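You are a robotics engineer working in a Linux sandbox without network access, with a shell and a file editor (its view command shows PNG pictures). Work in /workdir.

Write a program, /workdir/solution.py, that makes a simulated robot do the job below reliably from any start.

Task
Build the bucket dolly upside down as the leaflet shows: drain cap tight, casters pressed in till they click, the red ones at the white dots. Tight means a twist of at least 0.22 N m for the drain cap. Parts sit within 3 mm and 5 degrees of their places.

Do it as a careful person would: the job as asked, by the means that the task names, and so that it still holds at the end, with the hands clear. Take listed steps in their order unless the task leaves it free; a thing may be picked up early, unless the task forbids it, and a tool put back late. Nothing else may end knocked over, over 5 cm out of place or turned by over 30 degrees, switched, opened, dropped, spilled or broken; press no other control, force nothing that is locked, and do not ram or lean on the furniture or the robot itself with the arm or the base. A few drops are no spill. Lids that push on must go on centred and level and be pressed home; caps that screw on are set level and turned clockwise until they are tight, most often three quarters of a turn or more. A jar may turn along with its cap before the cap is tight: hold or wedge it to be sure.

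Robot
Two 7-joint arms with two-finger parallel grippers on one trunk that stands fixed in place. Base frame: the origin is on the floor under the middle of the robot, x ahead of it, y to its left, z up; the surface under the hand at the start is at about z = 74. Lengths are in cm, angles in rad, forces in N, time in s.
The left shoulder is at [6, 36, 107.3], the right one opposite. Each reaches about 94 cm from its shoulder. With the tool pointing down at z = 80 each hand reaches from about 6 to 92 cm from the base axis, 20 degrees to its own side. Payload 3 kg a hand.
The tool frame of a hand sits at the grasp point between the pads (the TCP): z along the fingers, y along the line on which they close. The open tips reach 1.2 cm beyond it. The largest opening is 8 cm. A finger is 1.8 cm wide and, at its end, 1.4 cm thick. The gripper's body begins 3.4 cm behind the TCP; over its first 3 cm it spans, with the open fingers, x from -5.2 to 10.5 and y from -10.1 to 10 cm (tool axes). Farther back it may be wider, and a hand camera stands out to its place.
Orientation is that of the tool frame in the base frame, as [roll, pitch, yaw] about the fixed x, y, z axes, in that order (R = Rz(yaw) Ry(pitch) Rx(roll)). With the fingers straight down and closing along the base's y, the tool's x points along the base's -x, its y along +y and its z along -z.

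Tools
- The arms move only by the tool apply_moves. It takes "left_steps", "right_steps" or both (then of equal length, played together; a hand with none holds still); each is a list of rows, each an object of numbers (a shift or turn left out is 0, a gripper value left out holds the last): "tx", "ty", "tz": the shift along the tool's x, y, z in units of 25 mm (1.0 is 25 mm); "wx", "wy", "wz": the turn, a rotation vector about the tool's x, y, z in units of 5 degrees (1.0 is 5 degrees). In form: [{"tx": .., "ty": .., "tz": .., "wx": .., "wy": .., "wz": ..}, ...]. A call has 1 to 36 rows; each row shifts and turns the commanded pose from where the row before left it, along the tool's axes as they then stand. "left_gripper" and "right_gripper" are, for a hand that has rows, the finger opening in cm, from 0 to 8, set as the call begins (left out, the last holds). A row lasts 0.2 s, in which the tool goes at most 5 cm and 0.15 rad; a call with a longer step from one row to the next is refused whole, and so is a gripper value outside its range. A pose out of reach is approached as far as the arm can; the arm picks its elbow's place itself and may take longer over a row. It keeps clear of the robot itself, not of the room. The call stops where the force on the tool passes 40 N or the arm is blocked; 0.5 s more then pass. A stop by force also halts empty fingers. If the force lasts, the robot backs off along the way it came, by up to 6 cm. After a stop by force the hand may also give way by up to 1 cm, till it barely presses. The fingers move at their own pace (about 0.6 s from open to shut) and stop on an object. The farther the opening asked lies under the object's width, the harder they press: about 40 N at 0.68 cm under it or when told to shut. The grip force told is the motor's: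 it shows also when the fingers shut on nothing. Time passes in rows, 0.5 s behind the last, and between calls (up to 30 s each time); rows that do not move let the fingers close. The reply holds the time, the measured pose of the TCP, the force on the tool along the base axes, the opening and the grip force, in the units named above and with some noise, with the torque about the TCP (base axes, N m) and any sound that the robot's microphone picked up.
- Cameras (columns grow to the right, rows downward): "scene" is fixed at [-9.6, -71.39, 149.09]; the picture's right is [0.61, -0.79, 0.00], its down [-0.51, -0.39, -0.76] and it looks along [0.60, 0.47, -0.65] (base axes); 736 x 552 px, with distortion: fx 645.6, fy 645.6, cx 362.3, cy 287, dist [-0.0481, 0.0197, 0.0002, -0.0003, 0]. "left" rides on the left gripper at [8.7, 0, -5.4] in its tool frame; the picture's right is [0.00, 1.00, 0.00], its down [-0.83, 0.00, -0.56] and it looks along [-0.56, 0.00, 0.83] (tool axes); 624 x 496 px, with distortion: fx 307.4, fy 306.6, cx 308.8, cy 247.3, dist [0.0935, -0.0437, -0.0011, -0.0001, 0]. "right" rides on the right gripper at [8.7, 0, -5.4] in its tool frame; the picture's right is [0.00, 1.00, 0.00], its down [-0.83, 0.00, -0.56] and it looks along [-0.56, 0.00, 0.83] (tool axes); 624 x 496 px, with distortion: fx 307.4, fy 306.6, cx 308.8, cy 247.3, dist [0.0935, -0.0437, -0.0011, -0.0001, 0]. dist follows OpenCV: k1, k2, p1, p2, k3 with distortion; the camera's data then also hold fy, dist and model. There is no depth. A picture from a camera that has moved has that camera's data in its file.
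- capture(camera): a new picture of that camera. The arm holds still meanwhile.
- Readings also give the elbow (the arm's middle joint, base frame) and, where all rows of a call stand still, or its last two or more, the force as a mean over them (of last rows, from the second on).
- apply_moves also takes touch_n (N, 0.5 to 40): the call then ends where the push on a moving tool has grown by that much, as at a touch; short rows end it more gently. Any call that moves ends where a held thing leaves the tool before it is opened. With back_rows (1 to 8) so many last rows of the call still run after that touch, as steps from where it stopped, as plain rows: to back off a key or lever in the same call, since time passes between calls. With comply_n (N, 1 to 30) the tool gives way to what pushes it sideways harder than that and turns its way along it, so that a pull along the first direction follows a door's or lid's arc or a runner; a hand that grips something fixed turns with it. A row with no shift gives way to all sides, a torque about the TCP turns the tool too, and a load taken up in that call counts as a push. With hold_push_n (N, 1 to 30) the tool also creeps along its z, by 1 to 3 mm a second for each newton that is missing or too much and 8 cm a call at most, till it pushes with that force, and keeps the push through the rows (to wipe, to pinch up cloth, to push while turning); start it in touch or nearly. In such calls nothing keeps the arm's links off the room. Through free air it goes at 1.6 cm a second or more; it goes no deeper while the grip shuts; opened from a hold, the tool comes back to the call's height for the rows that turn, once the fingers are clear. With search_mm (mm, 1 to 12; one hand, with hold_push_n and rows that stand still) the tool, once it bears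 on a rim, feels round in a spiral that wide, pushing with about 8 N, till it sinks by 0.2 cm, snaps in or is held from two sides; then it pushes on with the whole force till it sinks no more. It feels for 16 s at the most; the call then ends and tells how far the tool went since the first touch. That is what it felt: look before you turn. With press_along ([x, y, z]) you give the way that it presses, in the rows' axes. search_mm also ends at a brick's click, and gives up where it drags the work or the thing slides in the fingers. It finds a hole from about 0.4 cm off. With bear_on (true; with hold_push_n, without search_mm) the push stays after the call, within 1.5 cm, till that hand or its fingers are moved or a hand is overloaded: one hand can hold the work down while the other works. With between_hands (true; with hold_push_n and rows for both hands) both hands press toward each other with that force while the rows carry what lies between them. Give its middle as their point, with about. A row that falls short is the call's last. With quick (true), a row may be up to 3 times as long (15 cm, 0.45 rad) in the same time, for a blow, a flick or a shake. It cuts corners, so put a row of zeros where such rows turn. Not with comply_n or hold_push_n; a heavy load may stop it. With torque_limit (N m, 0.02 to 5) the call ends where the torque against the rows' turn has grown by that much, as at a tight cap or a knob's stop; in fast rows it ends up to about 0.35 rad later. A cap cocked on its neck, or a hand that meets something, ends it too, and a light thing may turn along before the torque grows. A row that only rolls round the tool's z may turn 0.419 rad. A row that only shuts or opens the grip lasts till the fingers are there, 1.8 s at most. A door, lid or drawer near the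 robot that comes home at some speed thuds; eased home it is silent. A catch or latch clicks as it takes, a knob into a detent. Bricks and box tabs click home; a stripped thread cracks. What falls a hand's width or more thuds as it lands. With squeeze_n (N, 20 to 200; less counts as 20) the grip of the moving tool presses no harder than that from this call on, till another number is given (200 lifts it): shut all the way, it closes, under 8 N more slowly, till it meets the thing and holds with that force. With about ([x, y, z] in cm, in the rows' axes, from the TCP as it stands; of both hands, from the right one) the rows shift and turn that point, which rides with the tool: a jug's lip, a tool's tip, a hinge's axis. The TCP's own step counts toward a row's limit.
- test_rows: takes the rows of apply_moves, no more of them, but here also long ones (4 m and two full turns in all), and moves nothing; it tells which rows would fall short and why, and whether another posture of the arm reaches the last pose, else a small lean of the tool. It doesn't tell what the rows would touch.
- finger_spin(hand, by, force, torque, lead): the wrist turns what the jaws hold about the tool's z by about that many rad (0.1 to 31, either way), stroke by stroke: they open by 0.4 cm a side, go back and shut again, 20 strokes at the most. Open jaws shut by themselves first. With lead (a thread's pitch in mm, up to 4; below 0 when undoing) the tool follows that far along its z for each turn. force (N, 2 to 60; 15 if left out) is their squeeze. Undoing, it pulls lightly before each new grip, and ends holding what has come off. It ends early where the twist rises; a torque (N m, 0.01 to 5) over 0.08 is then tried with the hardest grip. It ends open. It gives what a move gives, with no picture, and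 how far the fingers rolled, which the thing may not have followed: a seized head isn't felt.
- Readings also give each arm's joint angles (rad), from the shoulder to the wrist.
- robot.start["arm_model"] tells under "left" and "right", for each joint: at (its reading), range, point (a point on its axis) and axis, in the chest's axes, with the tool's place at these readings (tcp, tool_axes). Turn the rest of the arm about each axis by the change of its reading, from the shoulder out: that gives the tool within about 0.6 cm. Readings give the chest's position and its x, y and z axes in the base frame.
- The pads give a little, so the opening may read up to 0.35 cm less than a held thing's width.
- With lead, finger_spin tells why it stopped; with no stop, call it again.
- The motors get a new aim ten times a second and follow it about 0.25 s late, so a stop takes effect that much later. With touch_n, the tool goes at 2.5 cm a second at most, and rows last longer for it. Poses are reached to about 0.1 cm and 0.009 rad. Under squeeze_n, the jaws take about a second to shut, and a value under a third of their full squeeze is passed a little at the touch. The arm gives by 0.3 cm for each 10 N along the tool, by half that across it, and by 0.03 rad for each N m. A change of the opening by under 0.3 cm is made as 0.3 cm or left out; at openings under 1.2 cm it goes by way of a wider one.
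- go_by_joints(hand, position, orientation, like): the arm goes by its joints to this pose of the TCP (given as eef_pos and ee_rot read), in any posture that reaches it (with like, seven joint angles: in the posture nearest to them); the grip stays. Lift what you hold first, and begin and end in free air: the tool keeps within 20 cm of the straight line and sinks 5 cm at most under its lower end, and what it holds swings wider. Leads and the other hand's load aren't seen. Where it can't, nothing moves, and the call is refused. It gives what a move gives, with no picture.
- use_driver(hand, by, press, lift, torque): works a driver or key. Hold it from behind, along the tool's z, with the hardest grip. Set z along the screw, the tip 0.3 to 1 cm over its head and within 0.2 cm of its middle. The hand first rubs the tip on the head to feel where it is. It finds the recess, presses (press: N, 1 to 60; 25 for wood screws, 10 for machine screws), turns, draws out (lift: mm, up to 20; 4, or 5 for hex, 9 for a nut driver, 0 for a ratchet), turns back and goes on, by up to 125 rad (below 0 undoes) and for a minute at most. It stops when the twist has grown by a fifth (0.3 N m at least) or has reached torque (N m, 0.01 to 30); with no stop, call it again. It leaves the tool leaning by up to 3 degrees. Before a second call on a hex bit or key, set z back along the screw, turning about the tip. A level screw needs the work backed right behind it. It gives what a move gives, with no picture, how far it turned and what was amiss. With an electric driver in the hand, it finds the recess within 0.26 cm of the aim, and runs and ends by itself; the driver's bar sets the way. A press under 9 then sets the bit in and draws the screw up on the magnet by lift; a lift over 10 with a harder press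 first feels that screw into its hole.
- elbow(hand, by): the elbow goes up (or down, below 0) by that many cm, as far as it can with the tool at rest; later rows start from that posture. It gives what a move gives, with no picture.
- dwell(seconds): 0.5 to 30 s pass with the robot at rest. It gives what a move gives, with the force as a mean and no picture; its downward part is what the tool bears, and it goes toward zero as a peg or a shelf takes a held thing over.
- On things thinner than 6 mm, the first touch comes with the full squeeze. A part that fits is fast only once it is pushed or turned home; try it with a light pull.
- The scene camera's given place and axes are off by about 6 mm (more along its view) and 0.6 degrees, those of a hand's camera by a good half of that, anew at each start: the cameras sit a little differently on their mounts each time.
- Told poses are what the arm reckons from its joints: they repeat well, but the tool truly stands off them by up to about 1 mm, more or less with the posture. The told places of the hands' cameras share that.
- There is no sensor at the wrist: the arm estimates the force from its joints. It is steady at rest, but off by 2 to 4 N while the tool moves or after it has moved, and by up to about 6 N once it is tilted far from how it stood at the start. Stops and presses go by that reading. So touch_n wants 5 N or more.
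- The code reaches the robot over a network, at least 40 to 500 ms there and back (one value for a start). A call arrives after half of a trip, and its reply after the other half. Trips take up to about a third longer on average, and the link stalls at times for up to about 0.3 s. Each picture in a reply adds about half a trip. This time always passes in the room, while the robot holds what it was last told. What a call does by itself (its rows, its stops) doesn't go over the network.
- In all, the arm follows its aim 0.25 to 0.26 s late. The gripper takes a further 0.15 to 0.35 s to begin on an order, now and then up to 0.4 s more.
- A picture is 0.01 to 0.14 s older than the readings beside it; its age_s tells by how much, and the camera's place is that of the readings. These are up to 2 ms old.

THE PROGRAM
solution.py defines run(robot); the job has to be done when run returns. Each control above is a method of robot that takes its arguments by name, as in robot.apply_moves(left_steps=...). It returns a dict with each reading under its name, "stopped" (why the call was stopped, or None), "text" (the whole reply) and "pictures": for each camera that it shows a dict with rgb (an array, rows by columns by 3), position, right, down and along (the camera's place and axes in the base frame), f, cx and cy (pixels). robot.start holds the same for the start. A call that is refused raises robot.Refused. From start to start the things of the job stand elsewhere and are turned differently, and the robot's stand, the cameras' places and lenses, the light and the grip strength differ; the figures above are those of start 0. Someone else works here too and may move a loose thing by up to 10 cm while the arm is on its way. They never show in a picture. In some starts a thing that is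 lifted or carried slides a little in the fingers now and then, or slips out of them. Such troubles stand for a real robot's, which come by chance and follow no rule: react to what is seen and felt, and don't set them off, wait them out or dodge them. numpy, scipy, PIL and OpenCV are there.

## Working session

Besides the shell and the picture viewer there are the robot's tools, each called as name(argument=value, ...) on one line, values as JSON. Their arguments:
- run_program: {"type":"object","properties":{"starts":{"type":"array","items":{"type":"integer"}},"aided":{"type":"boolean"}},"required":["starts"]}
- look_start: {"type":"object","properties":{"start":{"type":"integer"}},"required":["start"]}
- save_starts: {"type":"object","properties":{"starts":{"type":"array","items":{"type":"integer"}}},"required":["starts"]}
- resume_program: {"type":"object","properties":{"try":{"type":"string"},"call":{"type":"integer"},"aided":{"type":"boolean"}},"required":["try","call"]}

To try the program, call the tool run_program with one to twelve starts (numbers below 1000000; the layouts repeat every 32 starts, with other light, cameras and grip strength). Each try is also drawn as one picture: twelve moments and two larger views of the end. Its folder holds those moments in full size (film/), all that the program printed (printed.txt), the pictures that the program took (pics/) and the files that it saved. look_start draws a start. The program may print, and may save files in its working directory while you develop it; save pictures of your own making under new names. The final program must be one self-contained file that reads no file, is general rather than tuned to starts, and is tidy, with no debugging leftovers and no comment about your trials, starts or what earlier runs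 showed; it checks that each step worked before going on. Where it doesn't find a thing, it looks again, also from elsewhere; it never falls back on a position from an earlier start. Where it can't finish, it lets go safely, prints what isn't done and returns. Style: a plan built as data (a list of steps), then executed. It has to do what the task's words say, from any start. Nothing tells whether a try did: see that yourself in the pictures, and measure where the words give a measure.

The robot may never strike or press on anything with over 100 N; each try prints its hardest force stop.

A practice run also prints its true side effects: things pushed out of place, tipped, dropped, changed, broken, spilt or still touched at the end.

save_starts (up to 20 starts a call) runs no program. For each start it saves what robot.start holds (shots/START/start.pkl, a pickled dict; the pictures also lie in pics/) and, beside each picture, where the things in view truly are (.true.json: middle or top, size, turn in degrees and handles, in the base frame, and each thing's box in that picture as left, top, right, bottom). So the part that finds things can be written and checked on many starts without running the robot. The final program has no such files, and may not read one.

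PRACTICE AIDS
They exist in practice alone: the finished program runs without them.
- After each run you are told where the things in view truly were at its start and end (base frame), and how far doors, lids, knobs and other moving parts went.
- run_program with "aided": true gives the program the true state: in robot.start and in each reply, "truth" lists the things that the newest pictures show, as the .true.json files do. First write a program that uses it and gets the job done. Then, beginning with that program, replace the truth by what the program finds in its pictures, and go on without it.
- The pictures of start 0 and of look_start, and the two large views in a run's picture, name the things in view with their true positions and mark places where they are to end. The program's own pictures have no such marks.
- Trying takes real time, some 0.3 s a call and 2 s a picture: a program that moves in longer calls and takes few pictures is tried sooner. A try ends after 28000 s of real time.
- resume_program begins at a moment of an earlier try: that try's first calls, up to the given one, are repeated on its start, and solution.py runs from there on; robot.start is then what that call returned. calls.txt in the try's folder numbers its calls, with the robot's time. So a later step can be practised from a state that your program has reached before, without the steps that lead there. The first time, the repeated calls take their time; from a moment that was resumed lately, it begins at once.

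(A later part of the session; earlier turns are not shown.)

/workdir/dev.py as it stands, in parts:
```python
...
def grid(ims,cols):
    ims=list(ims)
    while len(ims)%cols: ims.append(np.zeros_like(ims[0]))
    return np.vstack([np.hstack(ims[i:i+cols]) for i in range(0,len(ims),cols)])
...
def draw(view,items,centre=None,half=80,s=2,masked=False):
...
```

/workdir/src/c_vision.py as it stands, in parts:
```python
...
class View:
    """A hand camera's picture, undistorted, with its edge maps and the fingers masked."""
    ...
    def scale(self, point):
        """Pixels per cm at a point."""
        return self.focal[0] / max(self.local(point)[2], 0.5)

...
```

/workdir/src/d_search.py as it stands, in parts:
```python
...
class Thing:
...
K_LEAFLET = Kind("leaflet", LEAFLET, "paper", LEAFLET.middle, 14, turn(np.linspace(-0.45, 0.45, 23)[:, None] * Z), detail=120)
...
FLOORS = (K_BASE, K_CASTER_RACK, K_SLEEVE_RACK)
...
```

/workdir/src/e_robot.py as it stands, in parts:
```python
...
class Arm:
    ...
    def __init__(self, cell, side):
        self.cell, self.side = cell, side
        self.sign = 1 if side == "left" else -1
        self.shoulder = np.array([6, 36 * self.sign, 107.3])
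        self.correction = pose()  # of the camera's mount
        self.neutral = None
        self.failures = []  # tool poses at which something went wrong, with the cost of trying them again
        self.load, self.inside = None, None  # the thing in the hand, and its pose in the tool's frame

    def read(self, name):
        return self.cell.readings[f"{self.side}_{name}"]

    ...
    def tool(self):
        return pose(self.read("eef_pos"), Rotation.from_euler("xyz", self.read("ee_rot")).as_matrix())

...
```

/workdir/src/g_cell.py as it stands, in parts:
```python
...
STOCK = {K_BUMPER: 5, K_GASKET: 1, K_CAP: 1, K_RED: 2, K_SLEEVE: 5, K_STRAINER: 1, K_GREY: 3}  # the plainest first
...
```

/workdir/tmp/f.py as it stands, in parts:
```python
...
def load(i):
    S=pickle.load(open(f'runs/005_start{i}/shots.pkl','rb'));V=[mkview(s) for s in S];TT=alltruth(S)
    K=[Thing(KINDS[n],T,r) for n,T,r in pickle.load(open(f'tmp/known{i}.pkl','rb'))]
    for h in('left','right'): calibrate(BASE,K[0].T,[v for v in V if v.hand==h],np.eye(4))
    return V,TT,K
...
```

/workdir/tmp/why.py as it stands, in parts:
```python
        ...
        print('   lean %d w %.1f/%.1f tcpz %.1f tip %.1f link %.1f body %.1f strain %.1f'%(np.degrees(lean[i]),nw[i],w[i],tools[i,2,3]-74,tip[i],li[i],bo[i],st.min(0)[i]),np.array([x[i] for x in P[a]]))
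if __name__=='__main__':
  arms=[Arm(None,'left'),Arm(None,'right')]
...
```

```bash
cd /workdir && grep -v '^ *[0-9]*  *\. \|look' runs/016_start0/log.txt | cut -c1-250 | head -90
```

```text
  18  find_floor = base r0.42 [57.42, -11.12, 74.0] up[0.0, 0.0, 1.0] yaw0.1 
  18  find_leaflet = leaflet r0.59 [83.04, -13.15, 73.96] up[-0.0, -0.0, 1.0] yaw-7.8 
  31  calibrate = [57.71, -11.01, 74.0] up[0.0, 0.0, 1.0] yaw-0.2 C[-0.1   0.09  0.07] [-0.47  0.22  0.2 ] [0.   0.   0.67 0.74 0.23 0.76 0.26 0.24 0.74 0.19]
  40  find_floor = base r0.52 [57.74, -11.04, 74.0] up[0.0, -0.0, 1.0] yaw-0.3 
  40  find_leaflet = leaflet r0.74 [82.66, -14.02, 73.96] up[0.0, -0.0, 1.0] yaw-8.2 
  53  calibrate = [57.97, -10.99, 74.0] up[0.0, -0.0, 1.0] yaw-0.1 C[0.13 0.3  0.17] [-0.48  0.05  0.06] [0.   0.61 0.74 0.77 0.76 0.76 0.76 0.73]
  66  calibrate = [58.0, -11.1, 74.0] up[0.0, -0.0, 1.0] yaw-0.1 C[-0.27  0.18 -0.37] [-0.14 -0.19 -0.26] [0.76 0.72 0.76 0.75 0.76 0.76 0.75 0.71]
  66  find_leaflet = leaflet r0.51 [83.63, -14.58, 73.96] up[0.0, -0.0, 1.0] yaw-7.7 
  66  find_floor = caster rack r0.80 [59.03, 20.03, 74.0] up[0.0, 0.0, 1.0] yaw-0.1 
  66  find_floor = sleeve rack r0.90 [58.99, -34.56, 74.0] up[0.0, -0.0, 1.0] yaw180.0 
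  66  find_all = bumper [ 64. -60.  75.]r0.80 [ 53. -49.  75.]r0.80 [ 55. -61.  75.]r0.79 [ 52. -41.  75.]r0.78 [ 45. -62.  75.]r0.66 [47. 34. 75.]r0.25
  66  find_all = gasket [ 87. -53.  74.]r0.63
  66  find_all = drain cap [ 82. -43.  76.]r0.77
  66  find_all = red caster [73. 22. 78.]r0.49 [54. 15. 79.]r0.48
  66  find_all = sleeve [ 63. -43.  76.]r0.78 [ 44. -43.  76.]r0.74 [ 69. -41.  76.]r0.72 [ 40. -27.  75.]r0.70 [ 73. -46.  75.]r0.70 [48. 34. 75.]r0.35
  66  find_all = strainer [ 59. -49.  75.]r0.66 [47. 34. 75.]r0.36 [60.  9. 75.]r0.28
  66  find_all = grey caster [62.  9. 75.]r0.69 [46. 33. 75.]r0.63 [43. 18. 75.]r0.44 [ 54. -48.  79.]r0.30
  66  examine: grey caster r0.44 [41.53, 13.6, 75.5] up[0.48, 0.88, 0.0] yaw151.0 TRUTH d[0.07, 0.11, -0.0] tilt91 yaw151.0
  73   refine = grey caster r0.73 [41.47, 13.6, 75.46] up[0.49, 0.87, -0.02] yaw150.7 TRUTH d[0.03, 0.1, -0.12] tilt91 yaw151.0 moved [-0.06 -0.01 -0.04] [-1.1  0.1 -0.4]
  73  examine = grey caster r0.73 [41.46, 13.6, 75.46] up[0.49, 0.87, -0.02] yaw150.7 TRUTH d[0.03, 0.1, -0.12] tilt91 yaw151.0
  73  seek: [('bumper', 0), ('gasket', 0), ('drain cap', 0), ('red caster', 0), ('sleeve', 0), ('strainer', 0), ('grey caster', 0)]
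  73  lay_out: =====
  73   sighted: grey caster at [62.3  9.4 75.5] right cost 26.9 w7.16/7.86 lean 13,13 -> table [45.2  2.2 75.5]
  78     refine = grey caster r0.74 [66.88, 9.99, 75.48] up[-0.92, -0.4, -0.01] yaw113.7  moved [-0.02 -0.06 -0.01] [-0.1 -0.6  0.1]
  78    locate = True grey caster r0.74 [66.88, 9.99, 75.48] up[-0.92, -0.4, -0.01] yaw113.7 
  78   sighted = True
  78   take: 
  82   set_down: 
  82    enter: 
  83     aim = [40.86, 5.96, 76.64] up[0.06, -0.22, -0.97] yaw-136.3
  90     refine = grey caster r0.68 [44.83, 1.76, 75.58] up[-0.82, 0.57, -0.02] yaw55.4  moved [-0.38 -0.42  0.08] [-0.9 -1.  -4.6]
  90    locate = True grey caster r0.67 [44.87, 1.79, 75.5] up[-0.83, 0.56, -0.0] yaw56.2 
  90   seek: [('grey caster', 0)]
  90  carry_out: ===== strainer into the drain  real 218s cpu 74s
  90   sighted: strainer at [ 59.1 -49.4  75.2] right cost 0.9 w2.60/3.90 lean 0,0 -> base [ 58.  -11.1  77.9]
  92     refine = strainer r0.57 [59.07, -49.26, 74.21] up[0.0, -0.0, 1.0] yaw14.0 TRUTH d[-0.13, 0.04, 0.16] tilt0 yaw113.0 moved [-0.04  0.12  0.2 ] [ 0.   0.  18.6]
  92    locate = True strainer r0.55 [59.2, -49.33, 74.0] up[-0.0, 0.0, 1.0] yaw-4.7 TRUTH d[0.0, -0.03, -0.05] tilt0 yaw113.0
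  92   sighted = True
  92   take: 
  95   enter: 
  98     regard_load: 
  98      refine = strainer r0.57 [58.12, -11.02, 83.78] up[-0.05, -0.03, 1.0] yaw44.3 TRUTH d[0.17, 0.05, -0.17] tilt0 yaw163.0 moved [ 0.24  0.07 -0.19] [ 1.7 -2.9 -1. ]
  98     regard_load = in tool: d[-0.18 -0.06  0.19] [ 0.  -3.4  0. ]
  98     refit = [57.99, -11.08, 73.99] up[0.0, -0.0, 1.0] yaw-0.1 s0.73
  98    aim = [57.88, -11.08, 80.74] up[-0.05, -0.03, -1.0] yaw-150.1
 106    refit = [57.91, -11.11, 73.99] up[0.0, -0.0, 1.0] yaw-0.1 s0.74
 106    refine = strainer r0.81 [58.05, -11.35, 78.37] up[-0.07, 0.13, 0.99] yaw42.7 TRUTH d[0.07, -0.19, 0.3] tilt0 yaw163.0 moved [ 0.14 -0.24  0.43] [-7.7 -4.4 -2. ]
 106   seated = False
 106   tamp: 
 113    refit = [57.92, -11.1, 73.99] up[0.0, -0.0, 1.0] yaw-0.1 s0.72
 113    refine = strainer r0.66 [58.0, -10.78, 77.98] up[-0.04, -0.15, 0.99] yaw40.9 TRUTH d[0.06, 0.06, -0.09] tilt0 yaw162.0 moved [0.08 0.32 0.03] [ 8.5 -1.9 -3.6]
 113   seated = False
 113   tamp: 
 124    refit = [57.89, -11.07, 73.99] up[0.0, -0.0, 1.0] yaw-0.1 s0.72
 124    refine = strainer r0.72 [58.17, -10.76, 77.99] up[-0.12, -0.14, 0.98] yaw45.8 TRUTH d[0.13, 0.08, -0.08] tilt0 yaw162.0 moved [0.28 0.3  0.05] [ 7.9 -7.2  1. ]
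 124   seated = False
 124   sighted: strainer at [ 57.9 -11.1  79.1] right cost 0.5 w2.60/3.90 lean 0,0 -> base [ 57.9 -11.1  77.9]
 126    refit = [57.93, -11.1, 73.99] up[0.0, -0.0, 1.0] yaw-0.1 s0.72
 126     refine = strainer r0.65 [57.89, -11.17, 78.18] up[-0.0, 0.0, 1.0] yaw47.4 TRUTH d[-0.01, -0.17, 0.13] tilt0 yaw162.0 moved [-0.04 -0.08  0.24] [-0.  -0.   2.5]
 126    locate = True strainer r0.65 [57.89, -11.17, 78.18] up[-0.0, 0.0, 1.0] yaw44.8 TRUTH d[-0.01, -0.17, 0.13] tilt0 yaw162.0
 126   sighted = True
 126   take: 
 129   enter: 
 132     regard_load: 
 132      refine = strainer r0.54 [58.22, -10.89, 83.63] up[-0.05, -0.03, 1.0] yaw44.8 TRUTH d[0.16, 0.08, -0.13] tilt0 yaw162.0 moved [ 0.29  0.14 -0.36] [ 1.6 -2.8 -0.4]
 132     regard_load = in tool: d[-0.25 -0.02  0.36] [ 0.1 -3.2 -0. ]
 132     refit = [57.93, -11.09, 73.99] up[0.0, -0.0, 1.0] yaw-0.1 s0.73
 132    aim = [57.79, -11.15, 81.16] up[-0.05, -0.03, -1.0] yaw-150.1
 141    refit = [57.9, -11.12, 73.99] up[0.0, -0.0, 1.0] yaw-0.1 s0.74
 141    refine = strainer r0.78 [57.96, -11.24, 78.4] up[-0.06, 0.07, 1.0] yaw50.9 TRUTH d[-0.01, -0.07, 0.35] tilt0 yaw163.0 moved [ 0.06 -0.12  0.46] [-4. -3.  6.]
 141   seated = False
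 141   tamp: 
 148    refit = [57.92, -11.12, 73.99] up[0.0, 0.0, 1.0] yaw-0.1 s0.72
 148    refine = strainer r0.71 [58.03, -10.76, 77.96] up[-0.07, -0.16, 0.99] yaw47.0 TRUTH d[0.06, 0.15, -0.11] tilt0 yaw162.0 moved [0.11 0.35 0.02] [ 9.1 -4.   2.3]
 148   seated = False
 148   tamp: 
 159    refit = [57.95, -11.11, 73.99] up[0.0, 0.0, 1.0] yaw-0.1 s0.71
 159    refine = strainer r0.72 [58.13, -10.74, 77.9] up[-0.09, -0.16, 0.98] yaw47.3 TRUTH d[0.13, 0.18, -0.17] tilt0 yaw162.0 moved [ 0.18  0.37 -0.04] [ 8.9 -5.1  2.5]
 159   seated = False
 159   sighted: strainer at [ 58.  -11.1  79.1] right cost 0.5 w2.60/3.90 lean 0,0 -> base [ 58.  -11.1  77.9]
 161    refit = [57.93, -11.11, 73.99] up[0.0, 0.0, 1.0] yaw-0.1 s0.71
 161     refine = strainer r0.73 [57.84, -11.23, 78.23] up[0.0, -0.0, 1.0] yaw26.3 TRUTH d[-0.06, -0.13, 0.18] tilt0 yaw162.0 moved [-0.09 -0.12  0.29] [  0.    0.  -18.8]
 161    locate = True strainer r0.73 [57.84, -11.23, 78.23] up[0.0, -0.0, 1.0] yaw45.0 TRUTH d[-0.06, -0.13, 0.18] tilt0 yaw162.0
 161   sighted = True
 161   take: 
 168   enter: 
 171     regard_load: 
 171      refine = strainer r0.49 [58.11, -11.14, 83.83] up[-0.0, 0.02, 1.0] yaw46.0 TRUTH d[-0.09, -0.12, 0.18] tilt0 yaw162.0 moved [ 0.18 -0.05 -0.07] [-0.9  0.1  1. ]
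 171     regard_load = in tool: d[-0.14 -0.12  0.07] [0.7 0.5 0. ]
 171     refit = [58.0, -11.18, 73.99] up[0.0, 0.0, 1.0] yaw-0.1 s0.73
```

```bash
cd /workdir && cat > tmp/lk.py <<'E'
import sys; sys.path.insert(0,'/workdir')
from dev import *
KINDS={k.name:k for k in FLOORS+(K_LEAFLET,)+tuple(STOCK)}
def rundir(r): return sorted(glob.glob(f'/workdir/runs/{r}*' if '_' not in str(r) else f'/workdir/runs/{r}'))[-1]
_c={}
def looks(r):
    if r not in _c: _c[r]={l['n']:l for l in pickle.load(open(rundir(r)+'/looks.pkl','rb'))}
    return _c[r]
def LV(r,n,corr=None):
    l=looks(r)[n];f=f"{rundir(r)}/pics/{n:03d}_{l['hand']}"
    p=json.load(open(f+'.json'));p['rgb']=cv2.imread(f+'.png')[:,:,::-1]
    v=View(p,l['hand'],l['tool'],l['opening'],l['correction'] if corr is None else corr,74.,l['neutral']);v.n=n
    v.things=[Thing(KINDS[k],T,home=h) for k,T,h in l['things']];v.truth=l['truth']
    v.load=Thing(KINDS[l['load'][0]],l['tool']@l['load'][1]) if l['load'] else None
    return v
def lab(im,t): cv2.putText(im,str(t),(4,16),0,.55,(0,255,255),2); return im
if __name__=='__main__':
    # lk.py RUN n[:kind|load|x,y,z][:halfcm] ...
    r=sys.argv[1];ims=[]
    for a in sys.argv[2:]:
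        a=a.split(':');v=LV(r,int(a[0]));what=a[1] if len(a)>1 else ''
        items=[t.solid for t in v.things+([v.load] if v.load else []) if t.kind is not K_LEAFLET]
        if a[-1]=='n': items=[];a=a[:-1]
        if not what: im=cv2.resize(draw(v,items,s=1),(400,400*496//624));im=np.vstack([im,np.zeros((400-im.shape[0],400,3),np.uint8)])
        else:
            c=v.load.middle if what=='load' else np.array(eval(what),float) if ',' in what else min([t for t in v.things if t.kind.name.startswith(what)],key=lambda t:np.linalg.norm(t.middle-v.tool[:3,3])).middle
            h=v.scale(c)*(float(a[2]) if len(a)>2 else 4);im=cv2.resize(draw(v,items,c,h,200/h),(400,400))
        ims.append(lab(im,a[0]))
    cv2.imwrite('/workdir/tmp/a.png',grid(ims,min(4,len(ims))))
E
grep -v '^ *[0-9]*  *\. \|look' runs/016_start0/log.txt | cut -c1-230 | tail -n +91 | awk '$1>215' | head -70; python3 tmp/lk.py 016 92:str:2.5:n 98:load:2.5:n 106:str:2.5:n 113:str:2.5:n 92:str:2.5 98:load:2.5 106:str:2.5 113:str:2.5
```

```text
 218     regard_load: 
 218      refine = gasket r0.59 [58.02, -11.15, 87.51] up[0.0, -0.0, 1.0] yaw60.0 TRUTH d[0.02, 0.05, -0.09] tilt0 yaw-36.0 moved [ 0.04  0.03 -0.04] [ 0.2 -0.2 -0. ]
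 218     regard_load = in tool: d[-0.05 -0.    0.04] [ 0.  -0.3  0. ]
 218     refit = [58.0, -11.09, 73.99] up[0.0, 0.0, 1.0] yaw-0.1 s0.72
 218    aim = [59.25, -12.37, 79.02] up[-0.0, -0.0, -1.0] yaw-135.1
 228    refit = [58.01, -11.08, 73.99] up[0.0, 0.0, 1.0] yaw-0.1 s0.73
 228    refine = gasket r0.76 [58.17, -10.97, 77.29] up[-0.07, -0.14, 0.99] yaw55.4 TRUTH d[0.05, 0.07, -0.12] tilt0 yaw-43.0 moved [ 0.16  0.11 -0.15] [ 8.5 -3.6 -4.4]
 228   seated = False
 228   tamp: 
 234    refit = [58.01, -11.08, 73.99] up[0.0, 0.0, 1.0] yaw-0.1 s0.72
 234    refine = gasket r0.68 [58.13, -11.0, 77.48] up[0.02, -0.14, 0.99] yaw59.3 TRUTH d[0.04, 0.05, 0.08] tilt0 yaw-43.0 moved [0.11 0.09 0.04] [ 8.2  1.3 -0.4]
 234   seated = False
 234   tamp: 
 245    refit = [58.0, -11.1, 73.99] up[0.0, 0.0, 1.0] yaw-0.1 s0.72
 245    refine = gasket r0.74 [58.04, -11.13, 77.4] up[0.02, -0.01, 1.0] yaw59.9 TRUTH d[-0.05, -0.03, -0.0] tilt0 yaw-43.0 moved [ 0.05 -0.03 -0.04] [0.5 1.  0. ]
 245   seated = True
 245  carry_out: ===== drain cap screwed tight  real 442s cpu 88s
 245   sighted: drain cap at [ 81.5 -43.2  75.9] right cost 1.0 w4.20/5.50 lean 0,0 -> base [ 58.  -11.1  78.2]
 247     refine = drain cap r0.71 [81.59, -43.16, 73.8] up[-0.0, -0.0, 1.0] yaw64.9  moved [ 0.08  0.02 -0.2 ] [ 0.  -0.   1.1]
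 247    locate = True drain cap r0.71 [81.59, -43.16, 73.8] up[-0.0, -0.0, 1.0] yaw64.9 
 247   sighted = True
 247   take: 
 251   enter: 
 254     regard_load: 
 254      refine = drain cap r0.60 [58.0, -7.09, 84.22] up[-0.01, 0.0, 1.0] yaw74.7  moved [0.08 0.05 0.1 ] [ 0.3 -0.6 -0. ]
 254     regard_load = in tool: d[-0.07  0.   -0.1 ] [-0.  -0.7  0. ]
 254     refit = [58.02, -11.09, 73.99] up[0.0, 0.0, 1.0] yaw-0.1 s0.73
 254    aim = [57.98, -11.12, 80.82] up[-0.01, -0.01, -1.0] yaw-150.1
 267   twist = (np.float64(2.9720051635709748), False)
 270   twist = (np.float64(2.0372029108189786), False)
 276   twist = (np.float64(0.7050136486718199), True)
 284   twist = (np.float64(0.4989856041817417), False)
 287   twist = (np.float64(2.967005331167976), False)
 297   twist = (np.float64(2.969910054419835), False)
 300   twist = (np.float64(1.9601671843892061), False)
 307   twist = (np.float64(0.08999936563191102), True)
 315   twist = (np.float64(0.4849919737709134), False)
 316   twist = (np.float64(1.1610224427455131), True)
 325   twist = (np.float64(0.1609827112202697), True)
 326   twist = (np.float64(0.024001359013480876), True)
 330    refit = [58.42, -11.18, 73.99] up[0.0, 0.0, 1.0] yaw1.2 s0.82
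 330    refine = drain cap r0.57 [58.46, -11.2, 78.2] up[-0.0, 0.02, 1.0] yaw-110.3  moved [ 0.04 -0.02 -0.04] [-1.2 -0.3 -2.2]
 330   seated = True
 330  Traceback (most recent call last):
  File "solution.py", line 2056, in run
    _run(robot)
    ~~~~^^^^^^^
  File "solution.py", line 1953, in run
    while undone and persist(cell, 7, carry_out, undone[0]):
                     ~~~~~~~^^^^^^^^^^^^^^^^^^^^^^^^^^^^^^^
  File "solution.py", line 1937, in persist
    action(cell, *arguments)
    ~~~~~~^^^^^^^^^^^^^^^^^^
  File "solution.py", line 2053, in co
    if s.task.startswith(STOP): raise SystemError('stop')
                                ^^^^^^^^^^^^^^^^^^^^^^^^^
SystemError: stop
 330  end real 694s cpu 90sTraceback (most recent call last):
  File "/workdir/tmp/lk.py", line 21, in <module>
    a=a.split(':');v=LV(r,int(a[0]));what=a[1] if len(a)>1 else ''
                     ~~^^^^^^^^^^^^^
  File "/workdir/tmp/lk.py", line 11, in LV
    p=json.load(open(f+'.json'));p['rgb']=cv2.imread(f+'.png')[:,:,::-1]
                ~~~~^^^^^^^^^^^
FileNotFoundError: [Errno 2] No such file or directory: '/workdir/runs/016_start0/pics/092_right.json'
```

View /workdir/tmp/a.png

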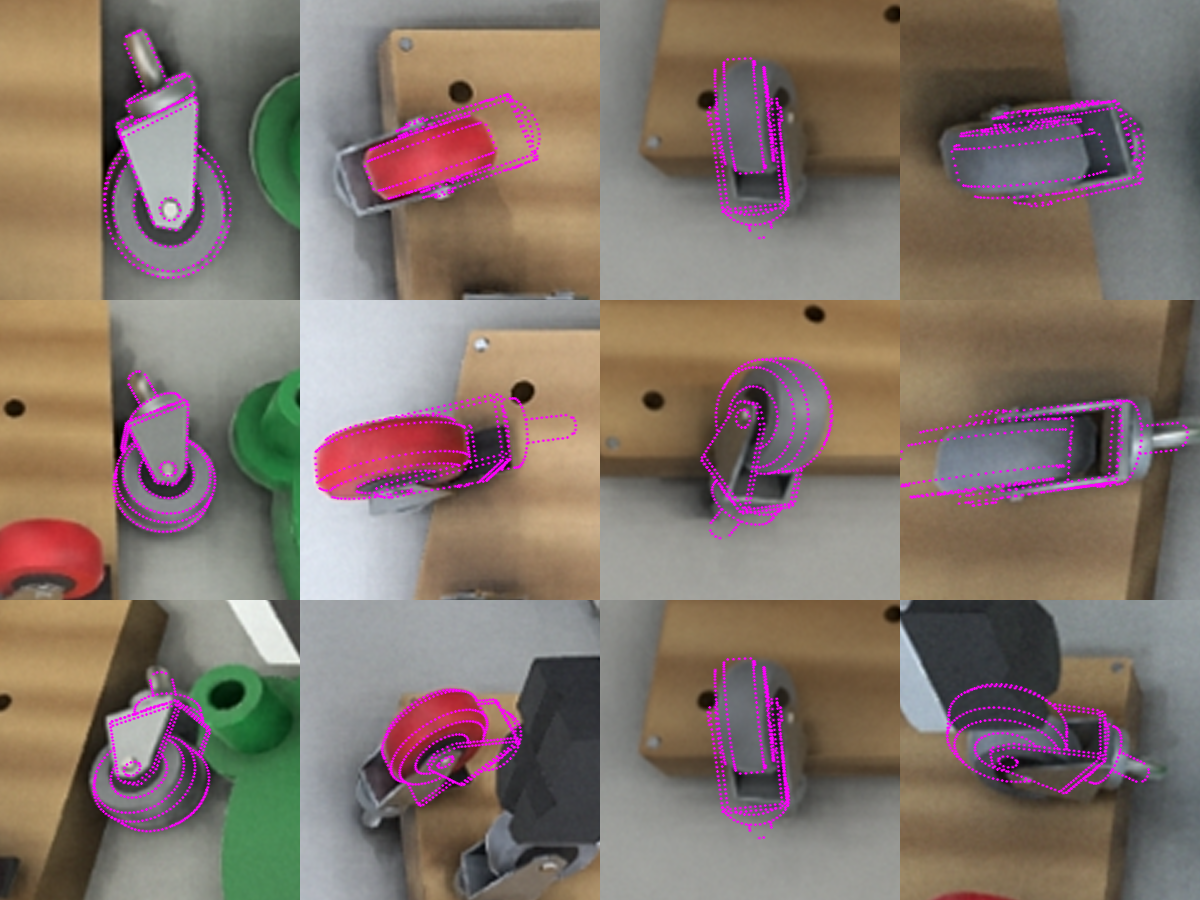

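```bash
cd /workdir && ls runs/016_start0/pics | grep png | tr '\n' ' '; python3 -c "
import pickle;print([l['n'] for l in pickle.load(open('runs/016_start0/looks.pkl','rb'))])"; sed -n '1,4p;90,94p' runs/016_start0/calls.txt; du -sh runs/016_start0; df -h /workdir | tail -1
```

```text
000_left.png 000_right.png 000_scene.png 004_left.png 006_left.png 009_left.png 011_left.png 015_right.png 018_right.png 020_right.png 023_right.png 028_left.png 030_left.png 033_left.png 035_left.png 038_left.png 040_left.png 043_left.png 045_left.png 049_right.png 052_right.png 057_left.png 060_left.png 062_left.png 065_left.png 067_left.png 070_left.png 074_right.png 077_right.png 079_right.png 081_right.png 084_right.png 086_right.png 090_left.png 093_left.png 095_left.png 099_right.png 101_right.png 115_right.png 118_right.png 124_right.png 133_right.png 141_right.png 153_right.png 155_right.png 161_right.png 171_right.png 179_right.png 191_right.png 193_right.png 203_right.png 212_right.png 214_right.png 223_right.png 225_right.png 227_right.png 232_left.png 234_left.png 236_left.png 240_right.png 242_right.png 244_right.png 246_right.png 254_right.png 264_right.png 271_right.png 282_right.png 284_right.png 292_right.png 372_right.png [3, 5, 7, 9, 12, 14, 16, 18, 21, 23, 25, 27, 29, 31, 33, 35, 38, 40, 43, 45, 47, 49, 51, 53, 56, 58, 60, 62, 64, 66, 69, 71, 73, 76, 78, 90, 92, 98, 106, 113, 124, 126, 132, 141, 148, 159, 161, 171, 179, 181, 189, 191, 193, 198, 200, 202, 205, 207, 209, 211, 218, 228, 234, 245, 247, 254, 330]
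1 1.9 s apply_moves
2 5.3 s apply_moves
3 5.5 s capture
4 7.5 s apply_moves
90 244.7 s capture
91 252.3 s apply_moves
92 252.4 s capture
93 254.1 s apply_moves
94 255.7 s apply_moves
33M	runs/016_start0
/dev/vda        252G  2.1G   80G   3% /
```

```bash
cd /workdir && python3 - <<'E'
s=open('tmp/lk.py').read()
s=s.replace('''l=looks(r)[n];f=f"{rundir(r)}/pics/{n:03d}_{l['hand']}"''','''l=looks(r)[n];F=sorted(glob.glob(rundir(r)+'/pics/*.json'),key=lambda f:int(f.split('/')[-1].split('_')[0]));F=[f for f in F if 'true' not in f];f=F[len(F)-len(looks(r))+list(looks(r)).index(n)][:-5]''')
open('tmp/lk.py','w').write(s)
E
python3 tmp/lk.py 016 92:str:2.5:n 98:load:2.5:n 106:str:2.5:n 113:str:2.5:n 92:str:2.5 98:load:2.5 106:str:2.5 113:str:2.5; awk '$1>=191 && $1<=216' runs/016_start0/log.txt | grep -v look | cut -c1-220
```

```text
 192    . r8 {'right_gripper': 8.0} p[77.24, -53.28, 95.11] F[0.1, 1.3, -0.7] Mz0.03 w8.0 t410.0 
 194    . r10 {'right_gripper': 8.0} p[78.19, -61.14, 92.87] F[-0.5, -1.8, 1.1] Mz-0.01 w8.0 t412.4 right hand out of reach, approached as far as the arm can: row 7 (row 7: joint 1 at its end (1 is at the shoulder); shor
 195    . r4 {'right_gripper': 8.0} p[78.18, -61.1, 92.76] F[0.1, -1.3, 0.5] Mz0.04 w8.0 t413.3 right hand out of reach, approached as far as the arm can: row 1 (row 1: joint 1 at its end (1 is at the shoulder); short by
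 195    MISHAP the right hand does not reach [ 79. -66.  91.]
 195  carry_out: ===== gasket over the drain  real 365s cpu 84s
 195   seek: [('gasket', 1)]
 196    . r14  p[19.94, -58.02, 111.88] F[-0.7, -0.8, 2.2] Mz-0.23 w8.0 t416.9 
 197    . l10 {'left_gripper': 8.0} p[53.2, 34.53, 103.64] F[0.8, 0.7, 1.4] Mz0.04 w8.0 t419.8 
 199    . l6 {'left_gripper': 8.0} p[77.29, 31.65, 103.6] F[-0.2, 0.3, 0.8] Mz0.04 w8.0 t422.2 
 201    . l9 {'left_gripper': 8.0} p[53.22, 4.58, 103.54] F[1.4, 0.0, 0.9] Mz0.07 w8.0 t424.9 
 203    . l15  p[19.8, 57.87, 111.89] F[1.4, -0.5, 0.5] Mz0.07 w8.0 t428.9 
 204    . r10 {'right_gripper': 8.0} p[53.14, -30.38, 103.66] F[-1.5, -2.6, 0.3] Mz-0.17 w8.0 t432.4 
 206    . r6 {'right_gripper': 8.0} p[77.22, -30.29, 103.57] F[-1.6, -1.3, 0.6] Mz-0.07 w8.0 t435.4 
 208    . r9 {'right_gripper': 8.0} p[53.38, -62.37, 103.66] F[-1.7, -2.0, -0.9] Mz-0.11 w8.0 t439.0 
 209    find_all = gasket [ 80. -49.  74.]r0.87
 209   sighted: gasket at [ 80.1 -49.1  74.4] right cost 1.7 w0.81/2.11 lean 0,0 -> base [ 58.  -11.1  77.4]
 210    . r10 {'right_gripper': 2.11} p[79.51, -50.99, 81.47] F[0.0, -1.4, 1.1] Mz0.04 w2.08 t443.3 
 211     refine = gasket r0.76 [80.1, -49.02, 73.97] up[0.0, -0.0, 1.0] yaw-4.1 TRUTH d[0.01, -0.02, -0.03] tilt0 yaw-101.0 moved [-0.02  0.04 -0.03] [-0. -0. -0.]
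 211    locate = True gasket r0.76 [80.08, -49.02, 74.0] up[0.0, -0.0, 1.0] yaw-4.1 TRUTH d[-0.01, -0.02, -0.0] tilt0 yaw-101.0
 211   sighted = True
 211   take: 
 212    . r3 {'right_gripper': 2.11} p[79.51, -50.78, 76.94] F[-1.1, 1.1, 1.8] Mz-0.05 w2.08 t445.1 
 213    . r1  p[79.48, -50.71, 76.96] F[-0.9, 0.5, 1.9] Mz0.03 w2.08 t445.9 
 214    . r6 {'touch_n': 8} p[79.53, -50.69, 75.55] F[-0.7, -0.4, 1.8] Mz0.0 w2.08 t447.8 
 215    . r1 {'squeeze_n': 200, 'right_gripper': 0.0} p[79.53, -50.68, 75.55] F[-0.8, -0.5, 1.9] Mz-0.01 w0.68 t449.1 
 215   enter: 
 216    . r8 {'touch_n': 20} p[79.53, -50.63, 78.5] F[-2.1, -1.9, 0.3] Mz-0.11 w0.68 t451.3 
```

View /workdir/tmp/a.png

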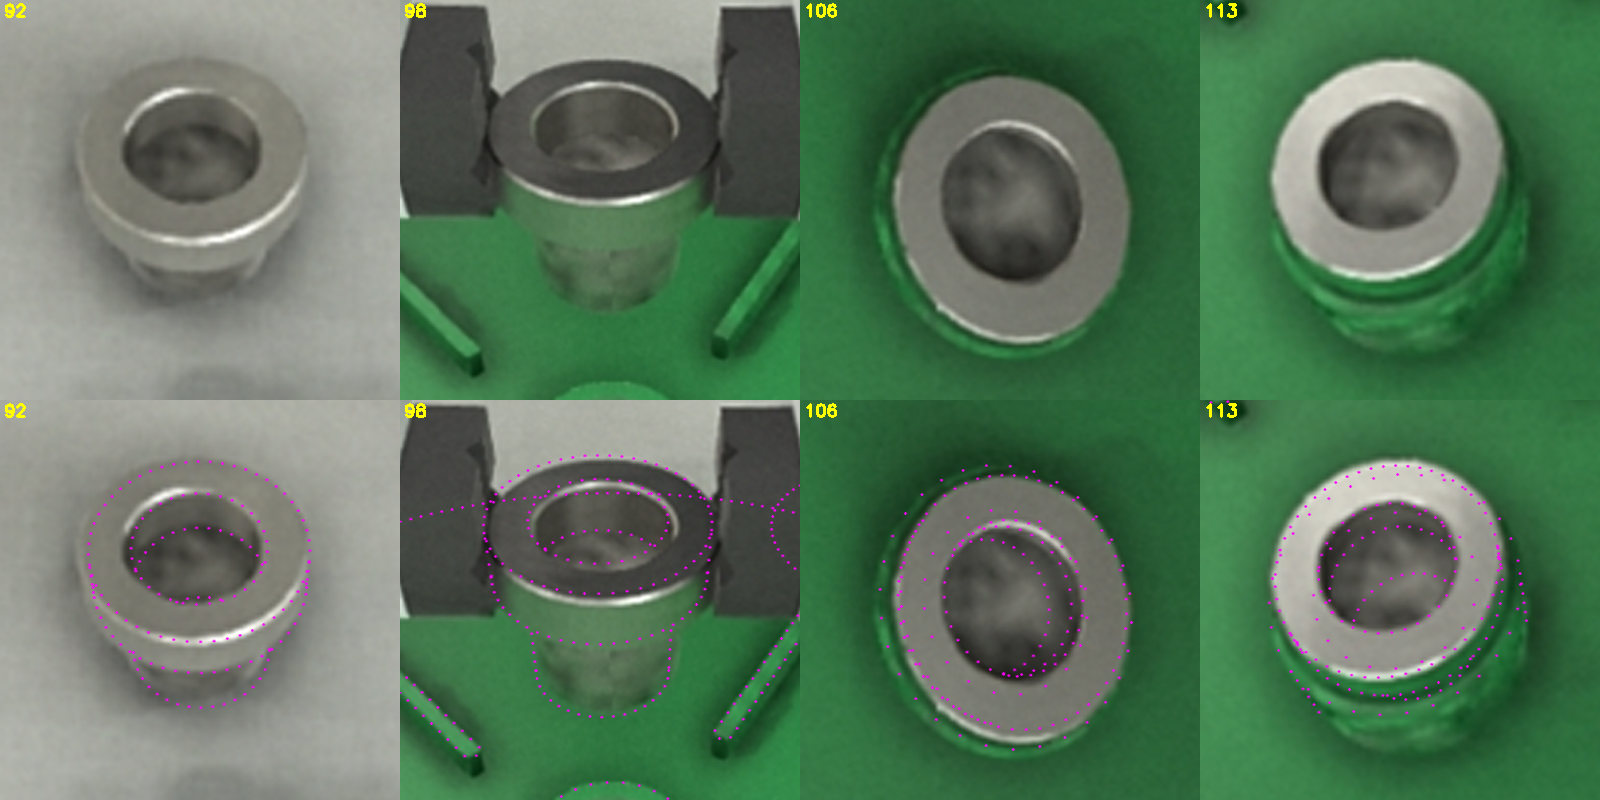

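```bash
cd /workdir && python3 - <<'E'
import pickle
s=pickle.load(open('shots/0/start.pkl','rb'))
for h in('left','right'):
    m=s['arm_model'][h]
    print(h,{k:v for k,v in m.items() if k!='joints'} if isinstance(m,dict) else '')
    for j in (m['joints'] if isinstance(m,dict) and 'joints' in m else []): print(j)
E
awk '$1>=255 && $1<=327' runs/016_start0/log.txt | grep -v look | cut -c1-190 | sed -e "s/'right_gripper'/g/; s/'//g; s/np.float64//" | awk 'NR<14 || NR>58'
```

```text
left {'at': [0.35186, 0.47735, 0.13491, 1.45578, -0.06528, 1.21318, 0.49532], 'range': [[-2.86234, 2.86234], [-1.72788, 1.72788], [-2.86234, 2.86234], [0.10472, 3.03687], [-2.86234, 2.86234], [-0.57596, 3.12414], [-3.64774, 2.07694]], 'point': [[6.0, 36.0, 0.0], [6.0, 36.0, 0.0], [19.63, 31.0, 28.07], [26.06, 27.45, 24.31], [60.51, 9.48, 18.57], [60.51, 9.48, 18.57], [68.25, 5.29, 7.87]], 'axis': [[0.0, 0.0, -1.0], [0.3447, 0.9387, 0.0], [-0.4313, 0.1583, -0.8882], [0.4537, 0.889, -0.0618], [-0.8242, 0.4449, 0.3503], [0.4748, 0.8801, -0.0007], [0.0007, 0.0005, 1.0]], 'slides': [False, False, False, False, False, False, False], 'tcp': [68.24, 5.29, -2.13], 'tool_axes': [[-1.0, -0.0007, 0.0007], [-0.0007, 1.0, -0.0005], [-0.0007, -0.0005, -1.0]]}
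right {'at': [-0.40684, -0.4311, -0.02496, 2.45027, -0.01117, 1.12207, -0.42429], 'range': [[-2.86234, 2.86234], [-1.72788, 1.72788], [-2.86234, 2.86234], [0.10472, 3.03687], [-2.86234, 2.86234], [-0.57596, 3.12414], [-3.64774, 2.07694]], 'point': [[6.0, -36.0, 0.0], [6.0, -36.0, 0.0], [-6.13, -30.77, 28.71], [0.67, -33.93, 32.16], [35.43, -49.74, 22.94], [35.43, -49.74, 22.94], [43.45, -53.37, 12.24]], 'axis': [[0.0, 0.0, 1.0], [0.3958, 0.9184, 0.0], [-0.3837, 0.1654, 0.9085], [0.4164, 0.9091, 0.0104], [0.8211, -0.3712, -0.4336], [0.412, 0.9112, 0.0003], [0.0003, 0.0002, -1.0]], 'slides': [False, False, False, False, False, False, False], 'tcp': [43.45, -53.36, 2.24], 'tool_axes': [[-1.0, 0.0003, -0.0003], [0.0003, 1.0, 0.0002], [0.0003, 0.0002, -1.0]]}
 255    . r2  p[58.08, -11.14, 84.15] F[-2.0, 0.1, 1.2] Mz-0.03 w4.06 t514.7 
 256    . r1  p[57.95, -11.13, 84.28] F[-1.7, 0.0, 1.5] Mz-0.08 w4.06 t515.6 
 257    . r25 {touch_n: 7} p[57.9, -11.11, 81.48] F[0.2, -2.5, 1.0] Mz0.07 w4.06 t521.0 stopped in row 23 (right hand): the force on the tool changed by as much as was asked; the commanded
 258    . r6 {touch_n: 7} p[57.94, -11.12, 81.48] F[0.4, -2.3, 0.2] Mz0.04 w4.06 t522.4 stopped in row 4 (right hand): the force on the tool changed by as much as was asked; the commanded 
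 259   . r1 {squeeze_n: 200, g: 5.5} p[57.95, -11.14, 81.48] F[-1.8, -2.4, 0.3] Mz-0.02 w5.46 t523.6 
 260   . r9  p[57.99, -11.17, 81.51] F[-0.1, -0.1, -0.5] Mz-0.01 w5.46 t527.0 
 261   . r1  p[57.91, -11.07, 81.49] F[0.0, -0.5, -0.1] Mz-0.08 w5.46 t527.9 
 262   . r1  p[57.95, -11.08, 81.47] F[-0.9, -1.1, 0.5] Mz-0.11 w5.46 t528.7 
 263   . r1  p[57.93, -11.11, 81.46] F[-1.6, -1.4, 1.1] Mz-0.1 w5.46 t529.6 
 264   . r1 {squeeze_n: 200, g: 0.0} p[57.93, -11.15, 81.45] F[-2.2, -1.5, 0.6] Mz-0.09 w4.06 t531.3 
 265    . r35 {hold_push_n: 15, torque_limit: 0.25} p[57.98, -11.16, 81.29] F[-5.7, -1.2, 14.4] Mz0.07 w4.06 t543.4 
 266    . r3  p[57.97, -11.16, 81.29] F[-2.9, -0.3, 6.4] Mz0.06 w4.06 t544.6 
 267    . r1  p[57.97, -11.16, 81.29] F[-1.1, 0.1, 1.6] Mz0.06 w4.06 t545.5 
 306   . r1 {squeeze_n: 200, g: 0.0} p[58.14, -11.32, 80.77] F[-1.3, -0.8, 0.6] Mz-0.09 w4.09 t628.8 
 307    . r35 {hold_push_n: 15, torque_limit: 0.25} p[58.13, -11.32, 80.76] F[-0.7, 0.4, 0.3] Mz-0.13 w4.09 t630.0 stopped in row 3 (right hand): the torque grew by the amount asked; the
 307   twist = ((0.08999936563191102), True)
 308   . r1 {squeeze_n: 200, g: 5.5} p[58.13, -11.32, 80.76] F[-1.1, 0.5, 0.5] Mz-0.15 w5.49 t631.2 
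 309   . r9  p[58.12, -11.28, 80.71] F[-1.2, -0.8, 1.3] Mz-0.04 w5.49 t633.7 
 310   . r1  p[58.24, -11.36, 80.76] F[-1.8, -1.1, 0.2] Mz-0.02 w5.49 t634.5 
 311   . r1  p[58.09, -11.32, 80.74] F[-0.8, -1.2, -0.4] Mz0.02 w5.49 t635.4 
 312   . r1 {squeeze_n: 200, g: 0.0} p[58.08, -11.33, 80.79] F[-0.9, -1.4, -0.5] Mz0.01 w4.06 t637.1 
 313    . r29 {hold_push_n: 25, torque_limit: 0.4} p[58.15, -11.26, 80.73] F[-7.6, -4.8, 24.5] Mz-0.03 w4.06 t643.6 
 314    . r4  p[58.16, -11.26, 80.72] F[-1.1, -1.5, 8.6] Mz-0.08 w4.06 t645.0 
 315    . r2  p[58.12, -11.28, 80.73] F[0.6, -0.3, 1.8] Mz-0.05 w4.06 t646.1 
 315   twist = ((0.4849919737709134), False)
 316    . r35 {hold_push_n: 15, torque_limit: 0.25} p[58.13, -11.22, 80.64] F[-1.1, -1.3, -0.3] Mz0.03 w4.06 t651.4 stopped in row 16 (right hand): the torque grew by the amount asked; t
 316   twist = ((1.1610224427455131), True)
 317   . r1 {squeeze_n: 200, g: 5.5} p[58.13, -11.21, 80.64] F[-1.3, -0.5, -0.6] Mz-0.13 w5.46 t652.6 
 318   . r9  p[58.12, -11.07, 80.62] F[-0.8, 1.2, 1.3] Mz-0.09 w5.46 t655.1 
 319   . r1  p[58.25, -11.38, 80.68] F[0.7, 0.0, 3.2] Mz0.03 w5.46 t656.0 
 320   . r1  p[58.08, -11.17, 80.66] F[-0.6, -0.4, 1.3] Mz0.05 w5.46 t656.9 
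 321   . r1  p[58.17, -11.24, 80.6] F[-0.9, 0.0, 0.7] Mz0.03 w5.46 t657.8 
 322   . r1  p[58.09, -11.18, 80.61] F[-1.3, -0.6, -0.3] Mz0.07 w5.46 t658.6 
 323   . r1  p[58.2, -11.27, 80.64] F[-1.6, 0.3, 1.0] Mz0.01 w5.46 t659.5 
 324   . r1 {squeeze_n: 200, g: 0.0} p[58.19, -11.27, 80.64] F[-1.3, -0.6, 1.3] Mz0.14 w4.09 t661.4 
 325    . r29 {hold_push_n: 25, torque_limit: 0.4} p[58.37, -11.15, 80.42] F[-2.9, -0.8, 2.1] Mz0.18 w4.06 t666.0 stopped in row 12 (right hand): the torque grew by the amount asked; the
 325   twist = ((0.1609827112202697), True)
 326    . r29 {hold_push_n: 25, torque_limit: 0.4} p[58.57, -11.05, 80.4] F[-1.6, -1.0, 1.4] Mz0.16 w4.06 t667.4 stopped in row 4 (right hand): the torque grew by the amount asked; the c
 326   twist = ((0.024001359013480876), True)
 327   . r1 {squeeze_n: 200, g: 5.5} p[58.57, -11.04, 80.4] F[-1.7, -0.5, 0.9] Mz0.04 w5.46 t668.6 
```

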